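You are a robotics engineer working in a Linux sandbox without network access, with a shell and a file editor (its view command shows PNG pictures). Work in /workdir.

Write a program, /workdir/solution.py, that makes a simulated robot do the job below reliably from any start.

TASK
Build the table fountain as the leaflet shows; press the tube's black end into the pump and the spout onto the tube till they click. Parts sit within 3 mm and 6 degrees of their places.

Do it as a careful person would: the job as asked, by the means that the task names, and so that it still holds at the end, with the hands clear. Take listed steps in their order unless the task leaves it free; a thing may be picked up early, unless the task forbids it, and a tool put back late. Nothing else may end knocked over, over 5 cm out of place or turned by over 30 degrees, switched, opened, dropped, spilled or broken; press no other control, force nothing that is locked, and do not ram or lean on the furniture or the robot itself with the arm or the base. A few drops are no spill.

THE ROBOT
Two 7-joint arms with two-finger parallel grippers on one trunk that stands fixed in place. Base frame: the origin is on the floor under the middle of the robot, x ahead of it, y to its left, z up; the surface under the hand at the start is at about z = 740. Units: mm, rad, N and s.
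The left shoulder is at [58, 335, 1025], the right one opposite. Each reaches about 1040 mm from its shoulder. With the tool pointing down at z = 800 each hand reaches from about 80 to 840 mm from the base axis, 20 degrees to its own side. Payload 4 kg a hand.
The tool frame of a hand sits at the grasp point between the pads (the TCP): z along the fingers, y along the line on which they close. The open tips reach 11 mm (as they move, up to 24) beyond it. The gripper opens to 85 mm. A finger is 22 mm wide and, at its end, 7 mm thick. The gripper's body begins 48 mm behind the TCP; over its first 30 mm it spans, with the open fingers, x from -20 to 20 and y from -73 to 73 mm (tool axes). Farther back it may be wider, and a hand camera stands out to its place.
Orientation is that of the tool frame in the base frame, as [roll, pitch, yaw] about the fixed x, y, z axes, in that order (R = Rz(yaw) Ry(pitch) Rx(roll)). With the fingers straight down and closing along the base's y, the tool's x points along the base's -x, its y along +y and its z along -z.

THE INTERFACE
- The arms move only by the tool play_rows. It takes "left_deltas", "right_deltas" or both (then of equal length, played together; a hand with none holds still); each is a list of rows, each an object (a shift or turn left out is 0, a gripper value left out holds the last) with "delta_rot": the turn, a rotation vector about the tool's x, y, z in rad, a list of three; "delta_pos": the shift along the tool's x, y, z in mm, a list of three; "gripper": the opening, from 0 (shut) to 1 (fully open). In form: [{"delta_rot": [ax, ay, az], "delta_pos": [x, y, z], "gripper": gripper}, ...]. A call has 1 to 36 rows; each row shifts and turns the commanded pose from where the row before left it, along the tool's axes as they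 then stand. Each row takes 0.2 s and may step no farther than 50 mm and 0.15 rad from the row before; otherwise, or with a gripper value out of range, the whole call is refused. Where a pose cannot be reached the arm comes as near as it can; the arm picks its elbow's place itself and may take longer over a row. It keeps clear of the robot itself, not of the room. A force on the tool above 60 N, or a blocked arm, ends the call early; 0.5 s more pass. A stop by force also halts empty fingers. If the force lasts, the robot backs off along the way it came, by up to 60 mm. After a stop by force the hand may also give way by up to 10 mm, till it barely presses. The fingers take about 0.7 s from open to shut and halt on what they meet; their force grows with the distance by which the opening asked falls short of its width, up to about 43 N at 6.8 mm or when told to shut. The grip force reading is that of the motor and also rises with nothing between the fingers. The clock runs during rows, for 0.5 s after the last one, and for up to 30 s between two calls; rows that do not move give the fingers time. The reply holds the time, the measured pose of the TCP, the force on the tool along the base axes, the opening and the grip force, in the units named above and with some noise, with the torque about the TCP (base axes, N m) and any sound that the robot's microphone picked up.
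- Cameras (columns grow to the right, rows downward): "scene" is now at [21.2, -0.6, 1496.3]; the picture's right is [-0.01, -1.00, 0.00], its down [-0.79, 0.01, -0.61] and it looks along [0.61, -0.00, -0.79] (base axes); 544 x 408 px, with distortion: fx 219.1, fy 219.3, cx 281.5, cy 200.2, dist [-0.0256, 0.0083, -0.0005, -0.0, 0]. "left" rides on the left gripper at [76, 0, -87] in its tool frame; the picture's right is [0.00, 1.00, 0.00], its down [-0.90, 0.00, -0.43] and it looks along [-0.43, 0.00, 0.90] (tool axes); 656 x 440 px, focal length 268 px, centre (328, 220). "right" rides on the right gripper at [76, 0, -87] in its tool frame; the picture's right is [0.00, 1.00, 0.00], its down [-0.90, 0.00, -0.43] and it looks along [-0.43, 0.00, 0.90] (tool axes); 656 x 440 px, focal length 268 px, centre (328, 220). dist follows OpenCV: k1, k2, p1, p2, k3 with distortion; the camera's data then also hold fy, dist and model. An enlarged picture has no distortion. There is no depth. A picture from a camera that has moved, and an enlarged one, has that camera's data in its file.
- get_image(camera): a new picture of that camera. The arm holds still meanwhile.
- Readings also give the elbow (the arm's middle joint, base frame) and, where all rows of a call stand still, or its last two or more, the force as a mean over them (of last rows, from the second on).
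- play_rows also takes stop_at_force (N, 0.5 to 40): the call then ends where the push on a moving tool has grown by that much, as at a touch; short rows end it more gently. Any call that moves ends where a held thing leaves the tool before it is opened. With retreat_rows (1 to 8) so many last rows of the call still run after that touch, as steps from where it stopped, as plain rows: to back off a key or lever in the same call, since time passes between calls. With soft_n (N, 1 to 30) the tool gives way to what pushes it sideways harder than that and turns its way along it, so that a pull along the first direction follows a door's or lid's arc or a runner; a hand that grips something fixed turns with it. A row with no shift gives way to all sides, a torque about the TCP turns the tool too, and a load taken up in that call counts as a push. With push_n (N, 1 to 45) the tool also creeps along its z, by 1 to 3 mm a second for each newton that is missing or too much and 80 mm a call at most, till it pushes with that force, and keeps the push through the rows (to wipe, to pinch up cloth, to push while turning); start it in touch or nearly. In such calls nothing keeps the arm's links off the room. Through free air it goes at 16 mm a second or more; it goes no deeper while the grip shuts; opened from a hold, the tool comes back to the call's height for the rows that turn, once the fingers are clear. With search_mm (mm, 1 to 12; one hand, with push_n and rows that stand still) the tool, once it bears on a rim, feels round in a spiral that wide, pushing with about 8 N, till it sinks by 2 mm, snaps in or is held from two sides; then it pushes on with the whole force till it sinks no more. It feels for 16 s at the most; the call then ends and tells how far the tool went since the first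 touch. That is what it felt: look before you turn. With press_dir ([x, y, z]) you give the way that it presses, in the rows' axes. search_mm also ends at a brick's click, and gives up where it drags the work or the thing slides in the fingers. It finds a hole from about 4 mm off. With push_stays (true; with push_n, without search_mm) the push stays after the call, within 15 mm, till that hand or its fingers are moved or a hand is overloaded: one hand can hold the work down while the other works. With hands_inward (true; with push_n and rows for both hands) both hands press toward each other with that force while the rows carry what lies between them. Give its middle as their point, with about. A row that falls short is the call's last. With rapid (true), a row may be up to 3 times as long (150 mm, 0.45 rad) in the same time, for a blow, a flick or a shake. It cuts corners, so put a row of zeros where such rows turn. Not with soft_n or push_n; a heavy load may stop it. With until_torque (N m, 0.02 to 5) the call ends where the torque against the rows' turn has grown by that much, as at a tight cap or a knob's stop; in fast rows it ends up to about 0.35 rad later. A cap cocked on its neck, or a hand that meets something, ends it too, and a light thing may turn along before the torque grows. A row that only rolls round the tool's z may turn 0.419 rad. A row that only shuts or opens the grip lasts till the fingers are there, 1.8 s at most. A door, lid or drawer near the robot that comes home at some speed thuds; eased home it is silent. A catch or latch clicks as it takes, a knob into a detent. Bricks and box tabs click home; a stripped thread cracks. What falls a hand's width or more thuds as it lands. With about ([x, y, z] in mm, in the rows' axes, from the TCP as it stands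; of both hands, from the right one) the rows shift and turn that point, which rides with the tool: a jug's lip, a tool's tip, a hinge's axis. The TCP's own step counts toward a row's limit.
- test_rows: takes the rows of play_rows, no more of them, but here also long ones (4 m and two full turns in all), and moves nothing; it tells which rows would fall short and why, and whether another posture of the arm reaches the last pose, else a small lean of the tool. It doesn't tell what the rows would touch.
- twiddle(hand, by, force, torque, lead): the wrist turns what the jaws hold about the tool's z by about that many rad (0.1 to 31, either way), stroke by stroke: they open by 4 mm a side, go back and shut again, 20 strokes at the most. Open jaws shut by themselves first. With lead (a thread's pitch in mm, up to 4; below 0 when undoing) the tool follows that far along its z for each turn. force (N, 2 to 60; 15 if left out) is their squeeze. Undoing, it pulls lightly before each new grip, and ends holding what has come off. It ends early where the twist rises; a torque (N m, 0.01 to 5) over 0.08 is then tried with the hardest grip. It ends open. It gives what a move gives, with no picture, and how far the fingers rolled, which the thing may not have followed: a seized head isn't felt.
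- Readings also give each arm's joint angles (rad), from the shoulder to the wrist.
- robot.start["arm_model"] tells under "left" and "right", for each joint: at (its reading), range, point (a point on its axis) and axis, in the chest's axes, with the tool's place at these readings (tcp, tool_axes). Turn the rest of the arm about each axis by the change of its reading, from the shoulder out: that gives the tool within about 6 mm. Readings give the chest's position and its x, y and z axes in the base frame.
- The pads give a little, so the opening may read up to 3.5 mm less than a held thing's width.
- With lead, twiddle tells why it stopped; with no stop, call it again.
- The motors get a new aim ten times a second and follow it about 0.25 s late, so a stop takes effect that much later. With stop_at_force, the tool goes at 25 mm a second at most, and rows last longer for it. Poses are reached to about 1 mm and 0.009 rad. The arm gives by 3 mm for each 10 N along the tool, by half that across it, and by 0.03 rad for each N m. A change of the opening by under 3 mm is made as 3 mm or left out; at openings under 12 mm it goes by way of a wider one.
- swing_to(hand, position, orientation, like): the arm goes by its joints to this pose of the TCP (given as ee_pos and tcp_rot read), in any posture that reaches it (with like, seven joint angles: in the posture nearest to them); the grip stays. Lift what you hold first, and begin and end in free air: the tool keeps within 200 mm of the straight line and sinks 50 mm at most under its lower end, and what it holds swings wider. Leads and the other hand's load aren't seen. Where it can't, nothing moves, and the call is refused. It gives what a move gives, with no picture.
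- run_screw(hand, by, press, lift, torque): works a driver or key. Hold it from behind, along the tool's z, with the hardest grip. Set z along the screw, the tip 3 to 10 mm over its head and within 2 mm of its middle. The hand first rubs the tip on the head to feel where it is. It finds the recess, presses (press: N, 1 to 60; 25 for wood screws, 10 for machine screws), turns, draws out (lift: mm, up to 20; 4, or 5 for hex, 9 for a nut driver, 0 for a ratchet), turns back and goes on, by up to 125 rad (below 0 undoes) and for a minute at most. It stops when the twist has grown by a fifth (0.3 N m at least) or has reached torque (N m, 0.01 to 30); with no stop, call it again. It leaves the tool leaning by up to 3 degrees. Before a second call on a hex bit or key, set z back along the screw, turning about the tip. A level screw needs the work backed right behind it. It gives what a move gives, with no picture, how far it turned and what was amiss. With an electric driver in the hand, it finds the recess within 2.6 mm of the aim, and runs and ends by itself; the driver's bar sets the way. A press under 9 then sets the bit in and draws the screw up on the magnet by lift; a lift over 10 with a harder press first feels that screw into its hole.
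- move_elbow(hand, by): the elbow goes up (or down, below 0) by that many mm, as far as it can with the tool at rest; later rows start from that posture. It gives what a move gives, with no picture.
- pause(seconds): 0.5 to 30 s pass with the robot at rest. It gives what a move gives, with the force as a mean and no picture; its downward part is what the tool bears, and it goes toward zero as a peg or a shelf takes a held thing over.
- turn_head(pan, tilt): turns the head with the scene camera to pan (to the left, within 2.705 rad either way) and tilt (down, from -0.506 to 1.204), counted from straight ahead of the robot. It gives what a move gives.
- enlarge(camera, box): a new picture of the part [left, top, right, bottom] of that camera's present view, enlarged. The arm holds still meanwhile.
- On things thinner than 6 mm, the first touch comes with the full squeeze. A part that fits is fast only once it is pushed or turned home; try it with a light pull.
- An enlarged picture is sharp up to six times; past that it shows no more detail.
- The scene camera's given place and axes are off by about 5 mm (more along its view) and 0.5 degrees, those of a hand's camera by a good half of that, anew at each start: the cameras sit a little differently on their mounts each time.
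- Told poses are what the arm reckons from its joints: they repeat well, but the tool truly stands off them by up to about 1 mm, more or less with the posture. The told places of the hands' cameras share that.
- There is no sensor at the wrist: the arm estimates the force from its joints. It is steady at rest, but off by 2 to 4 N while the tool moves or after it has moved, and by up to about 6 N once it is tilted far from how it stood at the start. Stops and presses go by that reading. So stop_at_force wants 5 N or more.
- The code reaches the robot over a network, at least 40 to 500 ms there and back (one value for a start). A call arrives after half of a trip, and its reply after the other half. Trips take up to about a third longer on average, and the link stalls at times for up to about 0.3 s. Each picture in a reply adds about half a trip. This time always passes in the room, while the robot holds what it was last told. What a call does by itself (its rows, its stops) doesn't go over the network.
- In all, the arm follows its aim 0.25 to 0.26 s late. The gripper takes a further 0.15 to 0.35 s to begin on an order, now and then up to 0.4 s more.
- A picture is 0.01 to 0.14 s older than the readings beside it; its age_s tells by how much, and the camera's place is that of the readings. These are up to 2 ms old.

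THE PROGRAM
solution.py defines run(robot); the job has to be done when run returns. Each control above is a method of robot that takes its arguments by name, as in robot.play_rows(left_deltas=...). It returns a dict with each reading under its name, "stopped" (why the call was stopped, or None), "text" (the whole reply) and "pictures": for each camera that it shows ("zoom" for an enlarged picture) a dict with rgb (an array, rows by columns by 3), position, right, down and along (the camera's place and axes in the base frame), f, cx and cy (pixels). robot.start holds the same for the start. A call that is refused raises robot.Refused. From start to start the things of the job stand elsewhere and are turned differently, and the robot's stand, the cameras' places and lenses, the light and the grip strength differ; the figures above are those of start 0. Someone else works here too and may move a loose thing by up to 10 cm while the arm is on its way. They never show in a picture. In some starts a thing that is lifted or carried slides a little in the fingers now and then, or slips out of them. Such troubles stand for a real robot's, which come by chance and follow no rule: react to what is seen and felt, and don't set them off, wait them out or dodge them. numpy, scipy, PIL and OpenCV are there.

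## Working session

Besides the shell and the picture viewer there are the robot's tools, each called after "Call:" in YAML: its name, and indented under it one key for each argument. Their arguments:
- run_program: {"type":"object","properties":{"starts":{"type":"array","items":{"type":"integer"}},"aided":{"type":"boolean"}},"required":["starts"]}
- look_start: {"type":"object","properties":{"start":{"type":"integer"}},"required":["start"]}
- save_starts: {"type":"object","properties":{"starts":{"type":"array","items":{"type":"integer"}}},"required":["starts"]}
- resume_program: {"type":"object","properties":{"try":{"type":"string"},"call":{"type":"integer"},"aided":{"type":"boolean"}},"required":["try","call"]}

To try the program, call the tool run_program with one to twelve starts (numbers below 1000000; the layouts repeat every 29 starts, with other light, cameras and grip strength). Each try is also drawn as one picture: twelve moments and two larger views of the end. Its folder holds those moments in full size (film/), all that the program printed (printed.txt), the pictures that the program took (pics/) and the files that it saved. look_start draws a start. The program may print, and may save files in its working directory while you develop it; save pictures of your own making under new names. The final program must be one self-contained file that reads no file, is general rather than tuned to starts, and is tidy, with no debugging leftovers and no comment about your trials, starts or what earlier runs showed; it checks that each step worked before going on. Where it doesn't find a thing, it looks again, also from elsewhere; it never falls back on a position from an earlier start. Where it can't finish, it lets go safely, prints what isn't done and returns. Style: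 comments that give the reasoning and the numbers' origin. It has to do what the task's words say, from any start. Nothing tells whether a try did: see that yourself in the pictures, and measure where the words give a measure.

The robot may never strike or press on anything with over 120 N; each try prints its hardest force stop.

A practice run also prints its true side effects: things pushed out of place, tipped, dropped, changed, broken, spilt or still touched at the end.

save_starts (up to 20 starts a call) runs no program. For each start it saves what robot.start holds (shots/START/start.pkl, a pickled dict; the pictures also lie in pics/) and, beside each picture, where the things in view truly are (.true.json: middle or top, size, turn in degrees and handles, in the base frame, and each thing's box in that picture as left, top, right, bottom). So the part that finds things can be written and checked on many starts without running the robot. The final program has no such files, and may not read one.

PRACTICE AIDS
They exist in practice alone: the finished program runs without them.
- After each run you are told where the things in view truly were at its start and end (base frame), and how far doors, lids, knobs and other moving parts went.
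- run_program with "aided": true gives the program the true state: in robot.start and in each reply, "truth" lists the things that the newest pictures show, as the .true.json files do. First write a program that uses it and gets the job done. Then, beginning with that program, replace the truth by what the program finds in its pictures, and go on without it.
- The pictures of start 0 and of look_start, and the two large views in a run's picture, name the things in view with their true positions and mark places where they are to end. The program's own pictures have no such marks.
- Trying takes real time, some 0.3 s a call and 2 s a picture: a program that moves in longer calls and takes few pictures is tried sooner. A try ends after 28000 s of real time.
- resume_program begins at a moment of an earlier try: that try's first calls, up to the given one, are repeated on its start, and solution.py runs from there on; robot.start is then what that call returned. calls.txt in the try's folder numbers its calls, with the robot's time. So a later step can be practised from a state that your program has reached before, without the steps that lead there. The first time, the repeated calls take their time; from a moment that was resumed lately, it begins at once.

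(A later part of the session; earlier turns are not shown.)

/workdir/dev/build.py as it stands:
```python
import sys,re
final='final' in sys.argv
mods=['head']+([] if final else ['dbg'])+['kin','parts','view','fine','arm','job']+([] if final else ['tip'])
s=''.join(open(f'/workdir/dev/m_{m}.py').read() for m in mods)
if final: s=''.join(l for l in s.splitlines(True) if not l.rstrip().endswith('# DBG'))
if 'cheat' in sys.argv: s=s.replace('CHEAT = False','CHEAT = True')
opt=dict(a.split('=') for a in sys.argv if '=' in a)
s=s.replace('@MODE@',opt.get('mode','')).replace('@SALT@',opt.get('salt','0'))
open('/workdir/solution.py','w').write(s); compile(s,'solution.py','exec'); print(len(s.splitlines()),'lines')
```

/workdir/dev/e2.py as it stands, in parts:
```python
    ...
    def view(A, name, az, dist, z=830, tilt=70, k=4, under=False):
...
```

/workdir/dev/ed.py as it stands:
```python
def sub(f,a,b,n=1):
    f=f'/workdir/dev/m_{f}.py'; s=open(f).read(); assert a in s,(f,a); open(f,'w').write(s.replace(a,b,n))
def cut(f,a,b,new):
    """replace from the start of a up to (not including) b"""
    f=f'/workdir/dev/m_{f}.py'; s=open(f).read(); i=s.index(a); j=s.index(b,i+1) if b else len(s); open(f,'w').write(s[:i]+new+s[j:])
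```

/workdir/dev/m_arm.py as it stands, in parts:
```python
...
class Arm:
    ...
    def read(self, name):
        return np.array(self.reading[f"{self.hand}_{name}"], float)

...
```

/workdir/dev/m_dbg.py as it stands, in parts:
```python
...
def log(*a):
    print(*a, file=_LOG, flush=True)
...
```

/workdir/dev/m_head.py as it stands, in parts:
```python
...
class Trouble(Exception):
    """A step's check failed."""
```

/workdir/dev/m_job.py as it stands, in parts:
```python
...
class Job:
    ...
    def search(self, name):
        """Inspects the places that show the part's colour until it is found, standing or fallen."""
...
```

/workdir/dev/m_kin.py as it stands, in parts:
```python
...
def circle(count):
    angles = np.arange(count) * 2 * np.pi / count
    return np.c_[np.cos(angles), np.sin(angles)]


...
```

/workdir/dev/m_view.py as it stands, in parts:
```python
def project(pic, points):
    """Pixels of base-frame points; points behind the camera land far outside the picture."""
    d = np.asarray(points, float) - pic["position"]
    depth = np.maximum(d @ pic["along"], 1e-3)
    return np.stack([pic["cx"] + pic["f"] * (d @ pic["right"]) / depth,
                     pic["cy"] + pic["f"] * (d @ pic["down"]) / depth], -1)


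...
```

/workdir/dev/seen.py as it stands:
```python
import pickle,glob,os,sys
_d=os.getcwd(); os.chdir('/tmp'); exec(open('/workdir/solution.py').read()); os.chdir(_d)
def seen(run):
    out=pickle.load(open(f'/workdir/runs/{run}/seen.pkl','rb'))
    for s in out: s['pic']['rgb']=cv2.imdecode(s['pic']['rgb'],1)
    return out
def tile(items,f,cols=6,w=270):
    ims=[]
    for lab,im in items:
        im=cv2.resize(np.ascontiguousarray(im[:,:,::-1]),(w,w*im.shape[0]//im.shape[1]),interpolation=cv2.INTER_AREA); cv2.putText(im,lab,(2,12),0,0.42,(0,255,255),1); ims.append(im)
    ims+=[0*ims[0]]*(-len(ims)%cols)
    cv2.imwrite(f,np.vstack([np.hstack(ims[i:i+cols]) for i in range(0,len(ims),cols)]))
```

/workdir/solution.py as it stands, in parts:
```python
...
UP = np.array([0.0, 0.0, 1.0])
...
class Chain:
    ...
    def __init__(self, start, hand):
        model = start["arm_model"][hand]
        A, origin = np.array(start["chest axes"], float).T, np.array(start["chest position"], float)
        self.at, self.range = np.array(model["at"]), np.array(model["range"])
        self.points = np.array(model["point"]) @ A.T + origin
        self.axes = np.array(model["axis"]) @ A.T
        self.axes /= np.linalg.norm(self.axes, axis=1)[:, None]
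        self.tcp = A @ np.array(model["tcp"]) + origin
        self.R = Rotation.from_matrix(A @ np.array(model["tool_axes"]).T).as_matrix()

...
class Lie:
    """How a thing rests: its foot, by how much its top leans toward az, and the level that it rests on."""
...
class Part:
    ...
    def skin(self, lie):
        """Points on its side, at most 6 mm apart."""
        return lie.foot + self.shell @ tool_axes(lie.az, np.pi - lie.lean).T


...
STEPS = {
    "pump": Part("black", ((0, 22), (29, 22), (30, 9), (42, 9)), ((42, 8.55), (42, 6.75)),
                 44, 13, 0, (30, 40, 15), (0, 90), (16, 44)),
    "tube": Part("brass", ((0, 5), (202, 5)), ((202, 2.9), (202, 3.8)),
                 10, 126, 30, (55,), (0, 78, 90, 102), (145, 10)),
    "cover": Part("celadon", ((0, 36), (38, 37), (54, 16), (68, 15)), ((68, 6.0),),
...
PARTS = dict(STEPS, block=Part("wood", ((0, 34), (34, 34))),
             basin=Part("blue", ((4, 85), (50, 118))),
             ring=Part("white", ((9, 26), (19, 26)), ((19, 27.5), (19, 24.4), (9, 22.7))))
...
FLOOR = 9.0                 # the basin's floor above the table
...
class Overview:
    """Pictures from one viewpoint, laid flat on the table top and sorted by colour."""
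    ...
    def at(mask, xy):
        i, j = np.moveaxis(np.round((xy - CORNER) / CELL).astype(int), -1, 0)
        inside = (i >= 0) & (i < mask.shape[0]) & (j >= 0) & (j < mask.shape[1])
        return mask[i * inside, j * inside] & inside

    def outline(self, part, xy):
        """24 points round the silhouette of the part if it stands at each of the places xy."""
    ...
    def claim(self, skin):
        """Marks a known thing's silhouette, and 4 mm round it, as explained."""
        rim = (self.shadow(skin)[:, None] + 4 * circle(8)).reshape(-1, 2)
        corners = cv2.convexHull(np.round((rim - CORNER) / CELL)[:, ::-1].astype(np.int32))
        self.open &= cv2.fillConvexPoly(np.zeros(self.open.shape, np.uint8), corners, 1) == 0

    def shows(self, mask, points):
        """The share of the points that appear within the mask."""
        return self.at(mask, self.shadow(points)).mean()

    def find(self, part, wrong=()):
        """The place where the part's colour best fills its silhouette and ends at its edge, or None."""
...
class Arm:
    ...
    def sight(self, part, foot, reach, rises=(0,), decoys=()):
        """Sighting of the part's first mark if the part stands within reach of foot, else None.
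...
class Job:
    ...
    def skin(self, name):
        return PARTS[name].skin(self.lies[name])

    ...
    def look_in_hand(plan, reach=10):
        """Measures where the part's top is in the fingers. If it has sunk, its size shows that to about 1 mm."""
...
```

```bash
cd /workdir; cat dev/data.py; grep -n "_DATA" dev/m_*.py; python3 - <<'E'
import glob,re,numpy as np
n=0;bad=[];moved=0;sc=[]
for f in sorted(glob.glob('runs/*/log.txt')):
    tr=set();step=''
    for l in open(f):
        if l.startswith('=='): step=l.strip()
        m=re.match(r'  find basin ([\d.-]+) \[(.*?)\] TRUE \[(.*?), (.*?)\]',l)
        if m:
            t=np.array([float(m[3]),float(m[4])]); tr.add(tuple(np.round(t/10)))
            e=np.linalg.norm(np.array(m[2].split(),float)-t); sc.append((float(m[1]),e))
            if e>12: bad.append((f[5:-8],step,m[1],round(e)))
    n+=bool(tr); moved+=len(tr)>1
    if len(tr)>1: print(f,tr)
print(n,moved,len(sc)); print(bad)
sc=np.array(sc); print(np.percentile(sc[:,0],[0,1,5,25,50,75]))
E
cat > /tmp/v.py <<'E'
exec(open('/workdir/dev/seen.py').read())
items=[]
for run,ks in (('025_start57',(53,54,57,58,59)),('025_start55',(37,))):
    S=seen(run)
    for k in ks:
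        s=S[k]; im=s['pic']['rgb'].copy()
        cv2.circle(im,tuple(int(v) for v in project(s['pic'],s['found'])),5,(255,0,0),1)
        items.append((f'{run} {k}',im))
import glob
for f in sorted(glob.glob('/workdir/runs/025_start55/pics/*_scene.png'))[5:8]:
    n=int(f[-13:-10]); items.append((f[-13:],cv2.imread(f'{f[:-13]}{n+2:03d}_zoom.png')[:,:,::-1]))
tile(items,'/tmp/c.png',3,600)
E
python3 /tmp/v.py
```

```text
exec(open('/workdir/dev/seen.py').read())
def data(pat):
    out=[]
    for f in sorted(glob.glob(f'/workdir/runs/{pat}/data.pkl')):
        for d in pickle.load(open(f,'rb')):
            d['run']=f.split('/')[-2]
            for k in ('pics','wide','tiles'):
                for p in d.get(k,[]): p['rgb']=cv2.imdecode(p['rgb'],1)
            out.append(d)
    return out
dev/m_dbg.py:7:_TRUE, _N, _SEEN, _WIDE, _DATA = {}, [0], [], [], []
dev/m_dbg.py:35:    _pickle.dump(_SEEN, open('seen.pkl', 'wb')); _pickle.dump(_DATA, open('data.pkl', 'wb'))
dev/m_job.py:177:        _DATA.append(dict(kind='hand', name=name, point=near, true=dict(_TRUE), wide=png(_WIDE), lies={k: v.foot for k, v in self.lies.items()}, built=list(self.built)))  # DBG
63 0 870
[('025_start55', '== white bead 0', '0.43', 48), ('025_start55', '== white bead 1', '0.20', 77), ('025_start55', '== white bead 2', '0.31', 45), ('025_start55', '== white bead 3', '0.21', 76), ('025_start55', '== white bead 4', '0.32', 45)]
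[0.2    0.49   0.5445 0.62   0.67   0.76  ]
```

View /tmp/c.png

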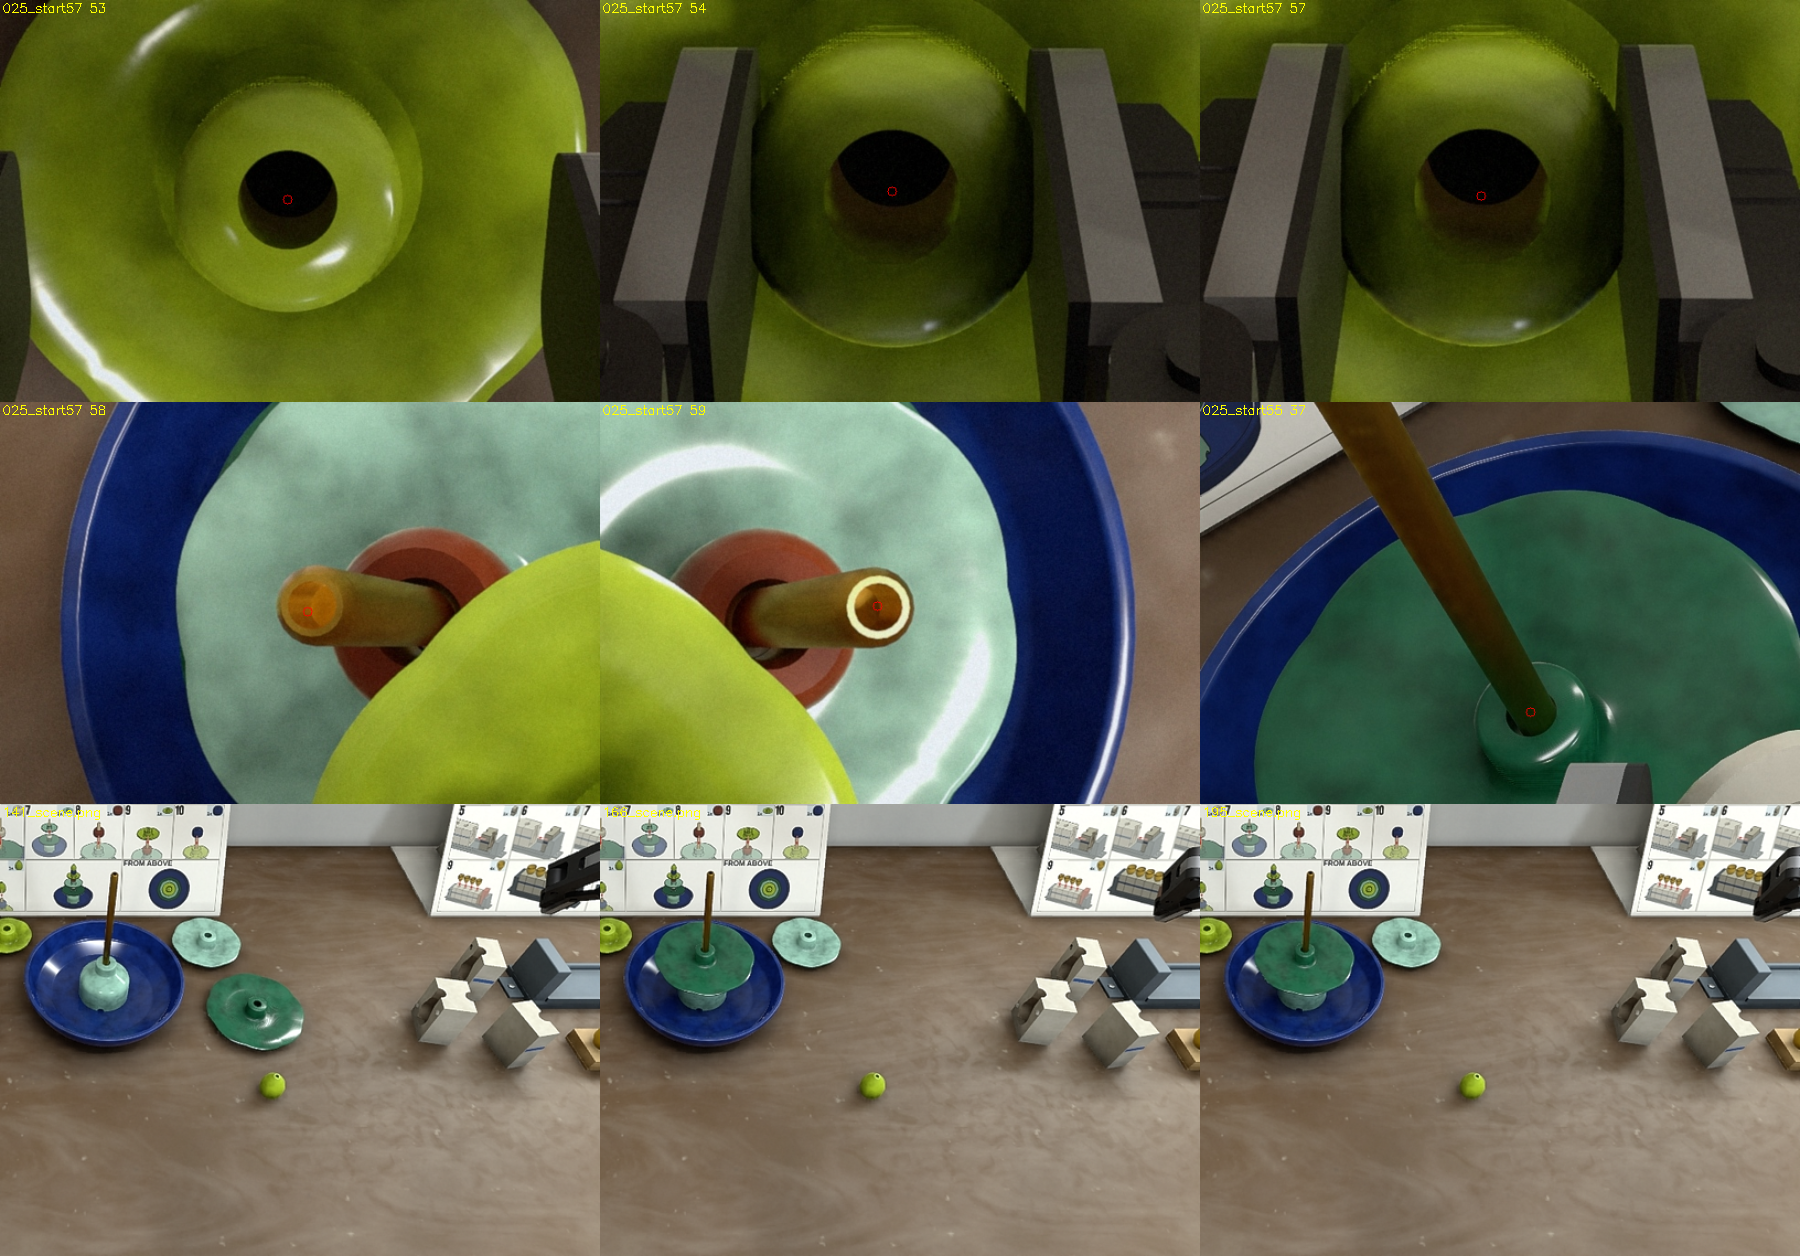

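```bash
cd /workdir; python3 - <<'E'
import glob,re,numpy as np,collections
np.set_printoptions(precision=2,suppress=True,linewidth=200)
D=collections.defaultdict(list); H=collections.defaultdict(list)
for f in sorted(glob.glob('runs/02[045]*/log.txt')):
    L=open(f).read().split('\n')
    for i,l in enumerate(L):
        m=re.match(r'  sight#(\d+) (.*) score ([\d.]+) share ([\d.]+) \[(.*?)\] dz ([\d.-]+)',l)
        if not m: continue
        z=float(m[5].split()[2])
        kind='grip' if 'grip' in L[i-1] else 'hand' if ('held change' in L[i+1] or 'TROUBLE' in L[i+1]) and z>820 and m[2]!='tube' else 'mouth' if z==981 else None
        if kind: D[(kind,m[2])].append(((float(m[3])+float(m[4]))/2,float(m[6]),f[5:-8]+'#'+m[1]))
        if kind=='grip' and 'held change' in L[i+1]: H[m[2]].append(np.array(re.search(r'\[(.*?)\]',L[i+1])[1].split(),float))
for k in sorted(D):
    v=sorted(D[k]); print(k,len(v),[(round(a,2),c) for a,b,c in v[:3]], 'dz',np.percentile([b for a,b,c in v],[0,5,95,100]))
for k in H: print(k,np.abs(H[k]).max(0))
E
grep -n "def take" -A42 dev/m_job.py; grep -n "def follow_basin" -B18 -A12 dev/m_job.py; grep -n "def find" -A36 dev/m_view.py
```

```text
('grip', 'blue bead') 27 [(0.78, '020_start31#61'), (0.79, '025_start57#63'), (0.8, '020_start38#60')] dz [-0.8  -0.8   0.51  0.7 ]
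('grip', 'brown bead') 28 [(0.79, '025_start22#48'), (0.83, '025_start51#48'), (0.84, '020_start39#48')] dz [-0.8  -0.66  0.46  0.8 ]
('grip', 'cover') 27 [(0.83, '025_start54#24'), (0.93, '024_start27#24'), (0.95, '024_start1007#26')] dz [-0.6  -0.27  1.78  2.  ]
('grip', 'large dish') 27 [(0.86, '024_start22#40'), (0.89, '024_start1007#32'), (0.89, '025_start52#30')] dz [-0.4   0.43  2.65  3.1 ]
('grip', 'middle dish') 26 [(0.94, '020_start33#42'), (0.95, '024_start22#52'), (0.95, '020_start36#42')] dz [0.   0.05 1.98 2.1 ]
('grip', 'pump') 27 [(0.77, '025_start57#12'), (0.79, '020_start34#13'), (0.8, '020_start29#12')] dz [-1.  -0.8  0.2  0.2]
('grip', 'small dish') 27 [(0.53, '025_start57#54'), (0.61, '025_start57#57'), (0.8, '020_start38#54')] dz [-9.7  -3.31  1.67  1.8 ]
('grip', 'spout') 26 [(0.78, '020_start32#67'), (0.79, '025_start49#66'), (0.79, '020_start40#69')] dz [-0.6  -0.45  1.    1.3 ]
('grip', 'tube') 26 [(0.86, '024_start21#20'), (0.86, '020_start38#18'), (0.88, '025_start54#18')] dz [-0.6  -0.5   1.27  1.6 ]
('grip', 'white bead') 32 [(0.79, '025_start50#36'), (0.81, '020_start34#37'), (0.81, '020_start33#36')] dz [-1.2  -0.89  0.3   0.3 ]
('hand', 'blue bead') 26 [(0.8, '020_start30#63'), (0.81, '020_start31#64'), (0.81, '020_start39#63')] dz [-3.7  -0.78  0.47  0.5 ]
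('hand', 'brown bead') 26 [(0.85, '020_start31#52'), (0.86, '020_start35#53'), (0.86, '025_start56#51')] dz [-1.1  -0.6   0.55  0.6 ]
('hand', 'cover') 26 [(0.89, '025_start55#27'), (0.9, '020_start37#30'), (0.91, '025_start51#27')] dz [-0.6 -0.4  0.6  0.7]
('hand', 'large dish') 26 [(0.79, '024_start22#43'), (0.8, '025_start53#33'), (0.8, '025_start49#33')] dz [-0.2 -0.2  0.8  0.9]
('hand', 'middle dish') 26 [(0.93, '020_start35#47'), (0.93, '024_start22#55'), (0.94, '020_start34#46')] dz [-0.7  -0.4   0.38  0.8 ]
('hand', 'pump') 26 [(0.76, '025_start57#15'), (0.77, '025_start53#15'), (0.77, '020_start34#16')] dz [-5.2  -3.75  0.9   1.1 ]
('hand', 'small dish') 26 [(0.79, '025_start56#57'), (0.8, '025_start22#61'), (0.82, '024_start22#67')] dz [-0.7  -0.6   3.08  3.6 ]
('hand', 'spout') 26 [(0.75, '020_start32#70'), (0.79, '020_start40#72'), (0.8, '025_start49#69')] dz [-1.   -0.67  0.4   2.7 ]
('hand', 'white bead') 26 [(0.76, '020_start35#41'), (0.76, '024_start1007#41'), (0.76, '020_start34#40')] dz [-1.  -0.7  0.3  0.4]
('mouth', 'tube') 421 [(0.32, '025_start55#52'), (0.49, '025_start55#38'), (0.5, '025_start55#57')] dz [-27.4  -2.4   3.3  35.2]
pump [0.82 1.05 0.98]
tube [0.9  1.58 1.6 ]
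cover [1.11 0.9  1.98]
large dish [1.2  1.43 3.09]
white bead [0.98 1.5  1.17]
middle dish [0.67 1.45 2.12]
brown bead [0.99 1.45 0.81]
small dish [1.22 1.16 3.41]
blue bead [0.79 1.61 0.85]
spout [0.75 0.8  1.27]
383:    def take(self, name, plan):
384-        """Looks at the part from 45 mm over its top, makes sure that it is still there, grips it and lifts it."""
385-        arm, standing = plan.arm, not plan.lie.lean
386-        rise = np.r_[0, 0, max(50, standing * (plan.lie.foot[2] + plan.part.height + 45 - plan.grasp[2])), 0, 0]
387-        arm.move(at_height(plan.grasp, TRAVEL), plan.grasp + rise, opening=plan.opening)
388-        if standing:
389-            self.pin_down(name, plan)
390-        arm.move(plan.grasp + rise, within=1.0)
391-        if standing and not arm.sight(plan.part, plan.lie.foot, 3):
392-            raise Trouble("it has been moved")
393-        arm.go(plan.grasp, stop_at_force=TOUCH + 1)
394-        if arm.p[2] > plan.grasp[2] + 3:
395-            raise Trouble("the hand was stopped on its way down")
396-        # The pads give by up to 3.5 mm, and the glazed parts are out of round by about 1 mm.
397-        if not -5.5 < arm.grip(0) - plan.width < 2.5:
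398-            raise Trouble("the grip is not as wide as the part")
399-        plan.held, plan.axis = (plan.lie.foot - arm.p) @ arm.R, plan.lie.axis @ arm.R
400-        if standing:
401-            self.look_in_hand(plan, 7)
402-        arm.rise()
403-
404-    @staticmethod
405-    def look_in_hand(plan, reach=10):
406-        """Measures where the part's top is in the fingers. If it has sunk, its size shows that to about 1 mm."""
407-        arm, part = plan.arm, plan.part
408-        top = arm.p + arm.R @ (plan.held + part.height * plan.axis)
409-        seen = arm.sight(part, top - part.height * UP, reach, rises=(0, -4, -8))
410-        if seen is None:
411-            raise Trouble("it is not seen in the hand")
412-        log('  held', 'change', seen.point - top, 'tcp', arm.p)  # DBG
413-        top = seen.at_height(top[2] + np.clip(seen.point[2] - top[2], -12, 6))
414-        plan.held = (top - arm.p) @ arm.R - part.height * plan.axis
415-
416-    @staticmethod
417-    def put_down(plan, at):
418-        """Lowers the part until it or a finger touches, and lets it go."""
419-        arm = plan.arm
420-        if np.linalg.norm(arm.pose - at) > 10:
421-            arm.rise()
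422-            arm.move(at_height(at, TRAVEL), at + [0, 0, 30, 0, 0], within=1.0)
423-            arm.go(at - [0, 0, 10, 0, 0], step=10, stop_at_force=TOUCH)
424-        arm.grip(plan.opening)
425-        plan.held = None
111-        return PARTS[name].skin(self.lies[name])
112-
113-    def survey(self, wanted=None, wrong=()):
114-        """Finds everything anew, since things may have been moved; the wanted part not at the wrong places."""
115-        self.view, self.lies = self.scene_view(), {}
116-        for name in sorted(SEARCH_ORDER, key=lambda name: name not in self.built):
117-            xy = None if name in self.built else self.view.find(PARTS[name], wrong if name == wanted else ())
118-            if name not in self.built: log(f'  find {name} {self.view.best:.2f}', xy, true(name))  # DBG
119-            if name in self.built:
120-                self.lies[name] = Lie(self.seat(name))
121-            elif name == "basin":
122-                self.follow_basin(xy)
123-            elif xy is not None:
124-                self.lies[name] = Lie(np.r_[xy, TABLE + IN_BLOCK * (name == "tube")])
125-            if name in self.lies:
126-                self.view.claim(self.skin(name))
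127-        self.clutter = self.view.clutter()
128-
129:    def follow_basin(self, xy):
130-        """The hands' measure of the basin stands unless the scene camera, good to 8 mm, shows it elsewhere."""
131-        if xy is None and self.basin is None:
132-            raise Trouble("it was not found")
133-        if self.basin is None or (xy is not None and np.linalg.norm(xy - self.basin[:2]) > 18):
134-            self.basin = np.r_[xy, TABLE]
135-            for arm in self.arms:
136-                arm.axis = None
137-        self.lies.update({name: Lie(self.seat(name)) for name in self.built},
138-                         basin=Lie(self.basin), ring=Lie(self.basin))
139-
140-    def obstacles(self, *without):
141-        return np.vstack([self.clutter] + [self.skin(name) for name in self.lies if name not in without])
127:    def find(self, part, wrong=()):
128-        """The place where the part's colour best fills its silhouette and ends at its edge, or None."""
129-        mask, ways = self.masks[part.colour] & self.open, circle(24)
130-        places = GROUND[::2, ::2, :2][self.top[::2, ::2]]
131-        near = ndimage.uniform_filter(mask.astype(np.float32), int(part.radius)) > 0.15
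132-        places = places[self.at(near, self.flatten(places, part.height / 2)[0])]
133-        for xy in wrong:
134-            places = places[np.linalg.norm(places - xy, axis=1) > 20]
135-        if part is PARTS["tube"]:
136-            # Too thin for an outline: brass from the block up to the tip, none beside or beyond it.
137-            inside, beyond = (np.stack([self.flatten(places, h)[0] for h in heights], 1)
138-                              for heights in (range(38, 208, 6), [16, 22, 28, 214, 220, 226] * 5))
139-            outside = np.hstack([inside + [0, 13], inside - [0, 13], beyond])
140-            foreign = 0.5 * (1 - self.at(self.masks["wood"], self.flatten(places, 30)[0][:, None] + 17 * ways).mean(1))
141-        else:
142-            rim = self.outline(part, places)
143-            middle = rim.mean(1, keepdims=True)
144-            inside = np.hstack([rim - 3 * ways, middle + 0.65 * (rim - middle), middle + 0.3 * (rim - middle)[:, ::2]])
145-            outside = np.hstack([rim + 5 * ways, rim + 11 * ways])
146-            # A part has table round it; white all round means a picture on a leaflet.
147-            foreign = 0.4 * self.at(self.open & ~self.masks["table"], outside).mean(1) \
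148-                + 0.5 * self.at(self.open & self.masks["white"], outside).mean(1)
149-        score = self.at(mask, inside).mean(1) / np.maximum(self.at(self.open, inside).mean(1), 0.7) \
150-            - self.at(mask, outside).mean(1) - foreign
151-        self.best = score.max(initial=0)  # DBG
152-        if score.max(initial=0) < 0.2:                  # a quarter of what a part in full view scores
153-            return None
154-        around = np.linalg.norm(places - places[score.argmax()], axis=1) < 20
155-        return places[around & (score > score.max() - 0.05)].mean(0)
156-
157-    def patches(self, part):
158-        """The points of each unexplained patch that has the part's colour and a third of its area from the side."""
159-        labels = ndimage.label(ndimage.binary_opening(ndimage.binary_closing(self.whole[part.colour] & self.open)))[0]
160-        cells = np.bincount(labels.ravel())
161-        plain = np.bincount(labels.ravel(), self.masks[part.colour].ravel())
162-        found = (cells * CELL ** 2 > 0.6 * part.radius * part.height) & (plain > np.minimum(0.1 * cells, 10))
163-        patches = [GROUND[labels == k][:, :2] for k in np.flatnonzero(found) if k]
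```

```bash
cd /workdir; python3 - <<'E'
exec(open('/workdir/dev/ed.py').read())
sub('job','''        if standing:
            self.look_in_hand(plan, 7)
''','')
sub('job','def look_in_hand(plan, reach=10):','def look_in_hand(plan):')
sub('job','seen = arm.sight(part, top - part.height * UP, reach, rises=(0, -4, -8))','seen = arm.sight(part, top - part.height * UP, 10, rises=(0, -4, -8))')
sub('view','''            # A part has table round it; white all round means a picture on a leaflet.
            foreign = 0.4 * self.at(self.open & ~self.masks["table"], outside).mean(1) \\
                + 0.5 * self.at(self.open & self.masks["white"], outside).mean(1)
''','''            # A part has table round it; white all round means a picture on a leaflet. No picture is
            # as big as the basin, which may well stand right before a leaflet.
            foreign = 0.4 * self.at(self.open & ~self.masks["table"], outside).mean(1) \\
                + 0.5 * self.at(self.open & self.masks["white"], outside).mean(1) if part is not PARTS["basin"] else 0
''')
E
python3 dev/build.py final
cat > /tmp/b.py <<'E'
import glob,re,json,numpy as np,cv2
from multiprocessing import Pool
exec(open('/workdir/solution.py').read())
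np.set_printoptions(precision=2,suppress=True,linewidth=200)
def load(f):
    p={k:np.array(v) if isinstance(v,list) else v for k,v in json.load(open(f[:-3]+'json')).items()}
    p['rgb']=cv2.imread(f)[:,:,::-1]; return p
def one(d):
    out=[];steps=[];t=None
    for l in open(d+'/log.txt'):
        if l.startswith('=='): step=l[3:].rsplit(' ',1)[0]
        if l.startswith('  find basin'):
            steps.append(step); m=re.search(r'TRUE \[(.*?), (.*?)\]',l)
            if m: t=np.array([float(m[1]),float(m[2]),740])
    sc=sorted(glob.glob(d+'/pics/*_scene.png'))[1:]
    sc=[f for f in sc if glob.glob(f'{f[:-13]}{int(f[-13:-10])+2:03d}_zoom.png')]
    if t is None: return []
    for step,f in list(zip(steps,sc))[::2]:
        n=int(f[-13:-10])
        try: v=Overview([load(f'{f[:-13]}{n+k:03d}_zoom.png') for k in (1,2)])
        except Exception as e: continue
        names=list(STEPS); built=names[:names.index(step)] if step in names else []
        rim=t+np.c_[110*circle(48),np.full(48,50)]
        sh=[v.shows(v.masks['table'],rim+s) for s in ([0,0,0],[20,0,0],[-20,0,0],[0,20,0],[0,-20,0])]
        for b in built: v.claim(STEPS[b].skin(Lie(t+(FLOOR+STEPS[b].seat)*UP)))
        xy=v.find(PARTS['basin'])
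        out.append((np.linalg.norm(xy-t[:2]) if xy is not None else 99,*sh))
    return out
if __name__=='__main__':
    with Pool(4) as p: r=np.array(sum(p.map(one,sorted(glob.glob('runs/02[045]_*'))),[]))
    print(len(r)); print(np.percentile(r,[0,5,50,95,100],axis=0))
E
time python3 /tmp/b.py
```

```text
1276 lines
163
[[ 2.    0.    0.    0.    0.    0.06]
 [ 3.46  0.    0.    0.    0.    0.17]
 [ 8.54  0.    0.21  0.08  0.27  0.29]
 [14.56  0.04  0.27  0.25  0.31  0.38]
 [20.4   0.19  0.31  0.4   0.35  0.38]]
real	0m17.501s
user	0m33.658s
sys	0m0.637s
```

```bash
cd /workdir; cat > /tmp/b.py <<'E'
import glob,re,json,numpy as np,cv2,sys
from multiprocessing import Pool
exec(open(sys.argv[1]).read())
np.set_printoptions(precision=2,suppress=True,linewidth=200)
def load(f,bias):
    p={k:np.array(v) if isinstance(v,list) else v for k,v in json.load(open(f[:-3]+'json')).items()}
    p['rgb']=cv2.imread(f)[:,:,::-1]; p['position']=p['position']+bias; return p
def one(d):
    out=[];steps=[];t=None
    for l in open(d+'/log.txt'):
        if l.startswith('=='): step=l[3:].rsplit(' ',1)[0]
        if l.startswith('  find basin'):
            steps.append(step); m=re.search(r'TRUE \[(.*?), (.*?)\]',l)
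            if m: t=np.array([float(m[1]),float(m[2]),740])
    sc=sorted(glob.glob(d+'/pics/*_scene.png'))[1:]
    sc=[f for f in sc if glob.glob(f'{f[:-13]}{int(f[-13:-10])+2:03d}_zoom.png')]
    if t is None: return []
    bias=np.zeros(3);first=None
    for step,f in list(zip(steps,sc)):
        n=int(f[-13:-10])
        try: v=Overview([load(f'{f[:-13]}{n+k:03d}_zoom.png',bias) for k in (1,2)])
        except Exception as e: continue
        names=list(STEPS); built=names[:names.index(step)] if step in names else []
        for b in built: v.claim(STEPS[b].skin(Lie(t+(FLOOR+STEPS[b].seat)*UP)))
        xy=v.find(PARTS['basin'])
        if first is None:
            first=np.linalg.norm(xy-t[:2]); bias=np.r_[t[:2]-xy,0]; continue
        def sh(s):
            rim=v.outline(PARTS['basin'],(t[:2]+s)[None])[0]-5*circle(24)
            return v.at(v.open&~v.masks['blue'],rim).mean()
        out.append((first,np.linalg.norm(xy-t[:2]) if xy is not None else 99,*[sh(np.array(s)) for s in ([0,0],[20,0],[-20,0],[0,20],[0,-20])]))
    return out
if __name__=='__main__':
    with Pool(4) as p: r=np.array(sum(p.map(one,sorted(glob.glob('runs/02[045]_*'))),[]))
    print(len(r)); print(np.percentile(r,[0,5,50,95,98,100],axis=0))
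E
python3 /tmp/b.py solution.py;python3 /tmp/b.py dev/old/final_v1.py
```

```text
289
[[ 2.83  0.    0.    0.21  0.38  0.33  0.33]
 [ 4.47  0.    0.    0.25  0.39  0.38  0.33]
 [10.    2.    0.    0.42  0.46  0.42  0.42]
 [14.56  3.59  0.04  0.46  0.5   0.46  0.46]
 [18.86  4.03  0.12  0.5   0.5   0.5   0.46]
 [18.86  6.08  0.12  0.5   0.5   0.5   0.5 ]]
289
[[ 2.83  0.    0.    0.21  0.38  0.33  0.33]
 [ 4.    0.    0.    0.25  0.39  0.38  0.33]
 [10.    2.    0.    0.42  0.46  0.42  0.42]
 [14.56  3.59  0.    0.46  0.5   0.46  0.46]
 [18.86 45.83  0.    0.5   0.54  0.47  0.46]
 [18.86 46.99  0.08  0.5   0.54  0.5   0.5 ]]
```

```bash
cd /workdir; python3 - <<'E'
exec(open('/workdir/dev/ed.py').read())
sub('job','''        """The hands' measure of the basin stands unless the scene camera, good to 8 mm, shows it elsewhere."""
        if xy is None and self.basin is None:
            raise Trouble("it was not found")
        if self.basin is None or (xy is not None and np.linalg.norm(xy - self.basin[:2]) > 18):
''','''        """The hands' measure of the basin stands unless the scene camera, good to 8 mm, shows it elsewhere.

        Such a shift also leaves a fifth or more of the old outline without the basin's blue."""
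        if xy is None and self.basin is None:
            raise Trouble("it was not found")
        moved = self.basin is None
        if not moved and xy is not None and np.linalg.norm(xy - self.basin[:2]) > 18:
            rim = self.view.outline(PARTS["basin"], self.basin[None, :2])[0] - 5 * circle(24)
            moved = self.view.at(self.view.open & ~self.view.masks["blue"], rim).mean() > 1 / 6
        if moved:
''')
sub('view','''            # A part has table round it; white all round means a picture on a leaflet. No picture is
            # as big as the basin, which may well stand right before a leaflet.
            foreign = 0.4 * self.at(self.open & ~self.masks["table"], outside).mean(1) \\
                + 0.5 * self.at(self.open & self.masks["white"], outside).mean(1) if part is not PARTS["basin"] else 0
''','''            # A part has table round it; white all round means a picture on a leaflet.
            foreign = 0.4 * self.at(self.open & ~self.masks["table"], outside).mean(1) \\
                + 0.5 * self.at(self.open & self.masks["white"], outside).mean(1)
            if part is PARTS["basin"]:      # no picture is as big, and it may well stand right before a leaflet
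                foreign = 0
''')
E
python3 dev/build.py
```

```text
1426 lines
```

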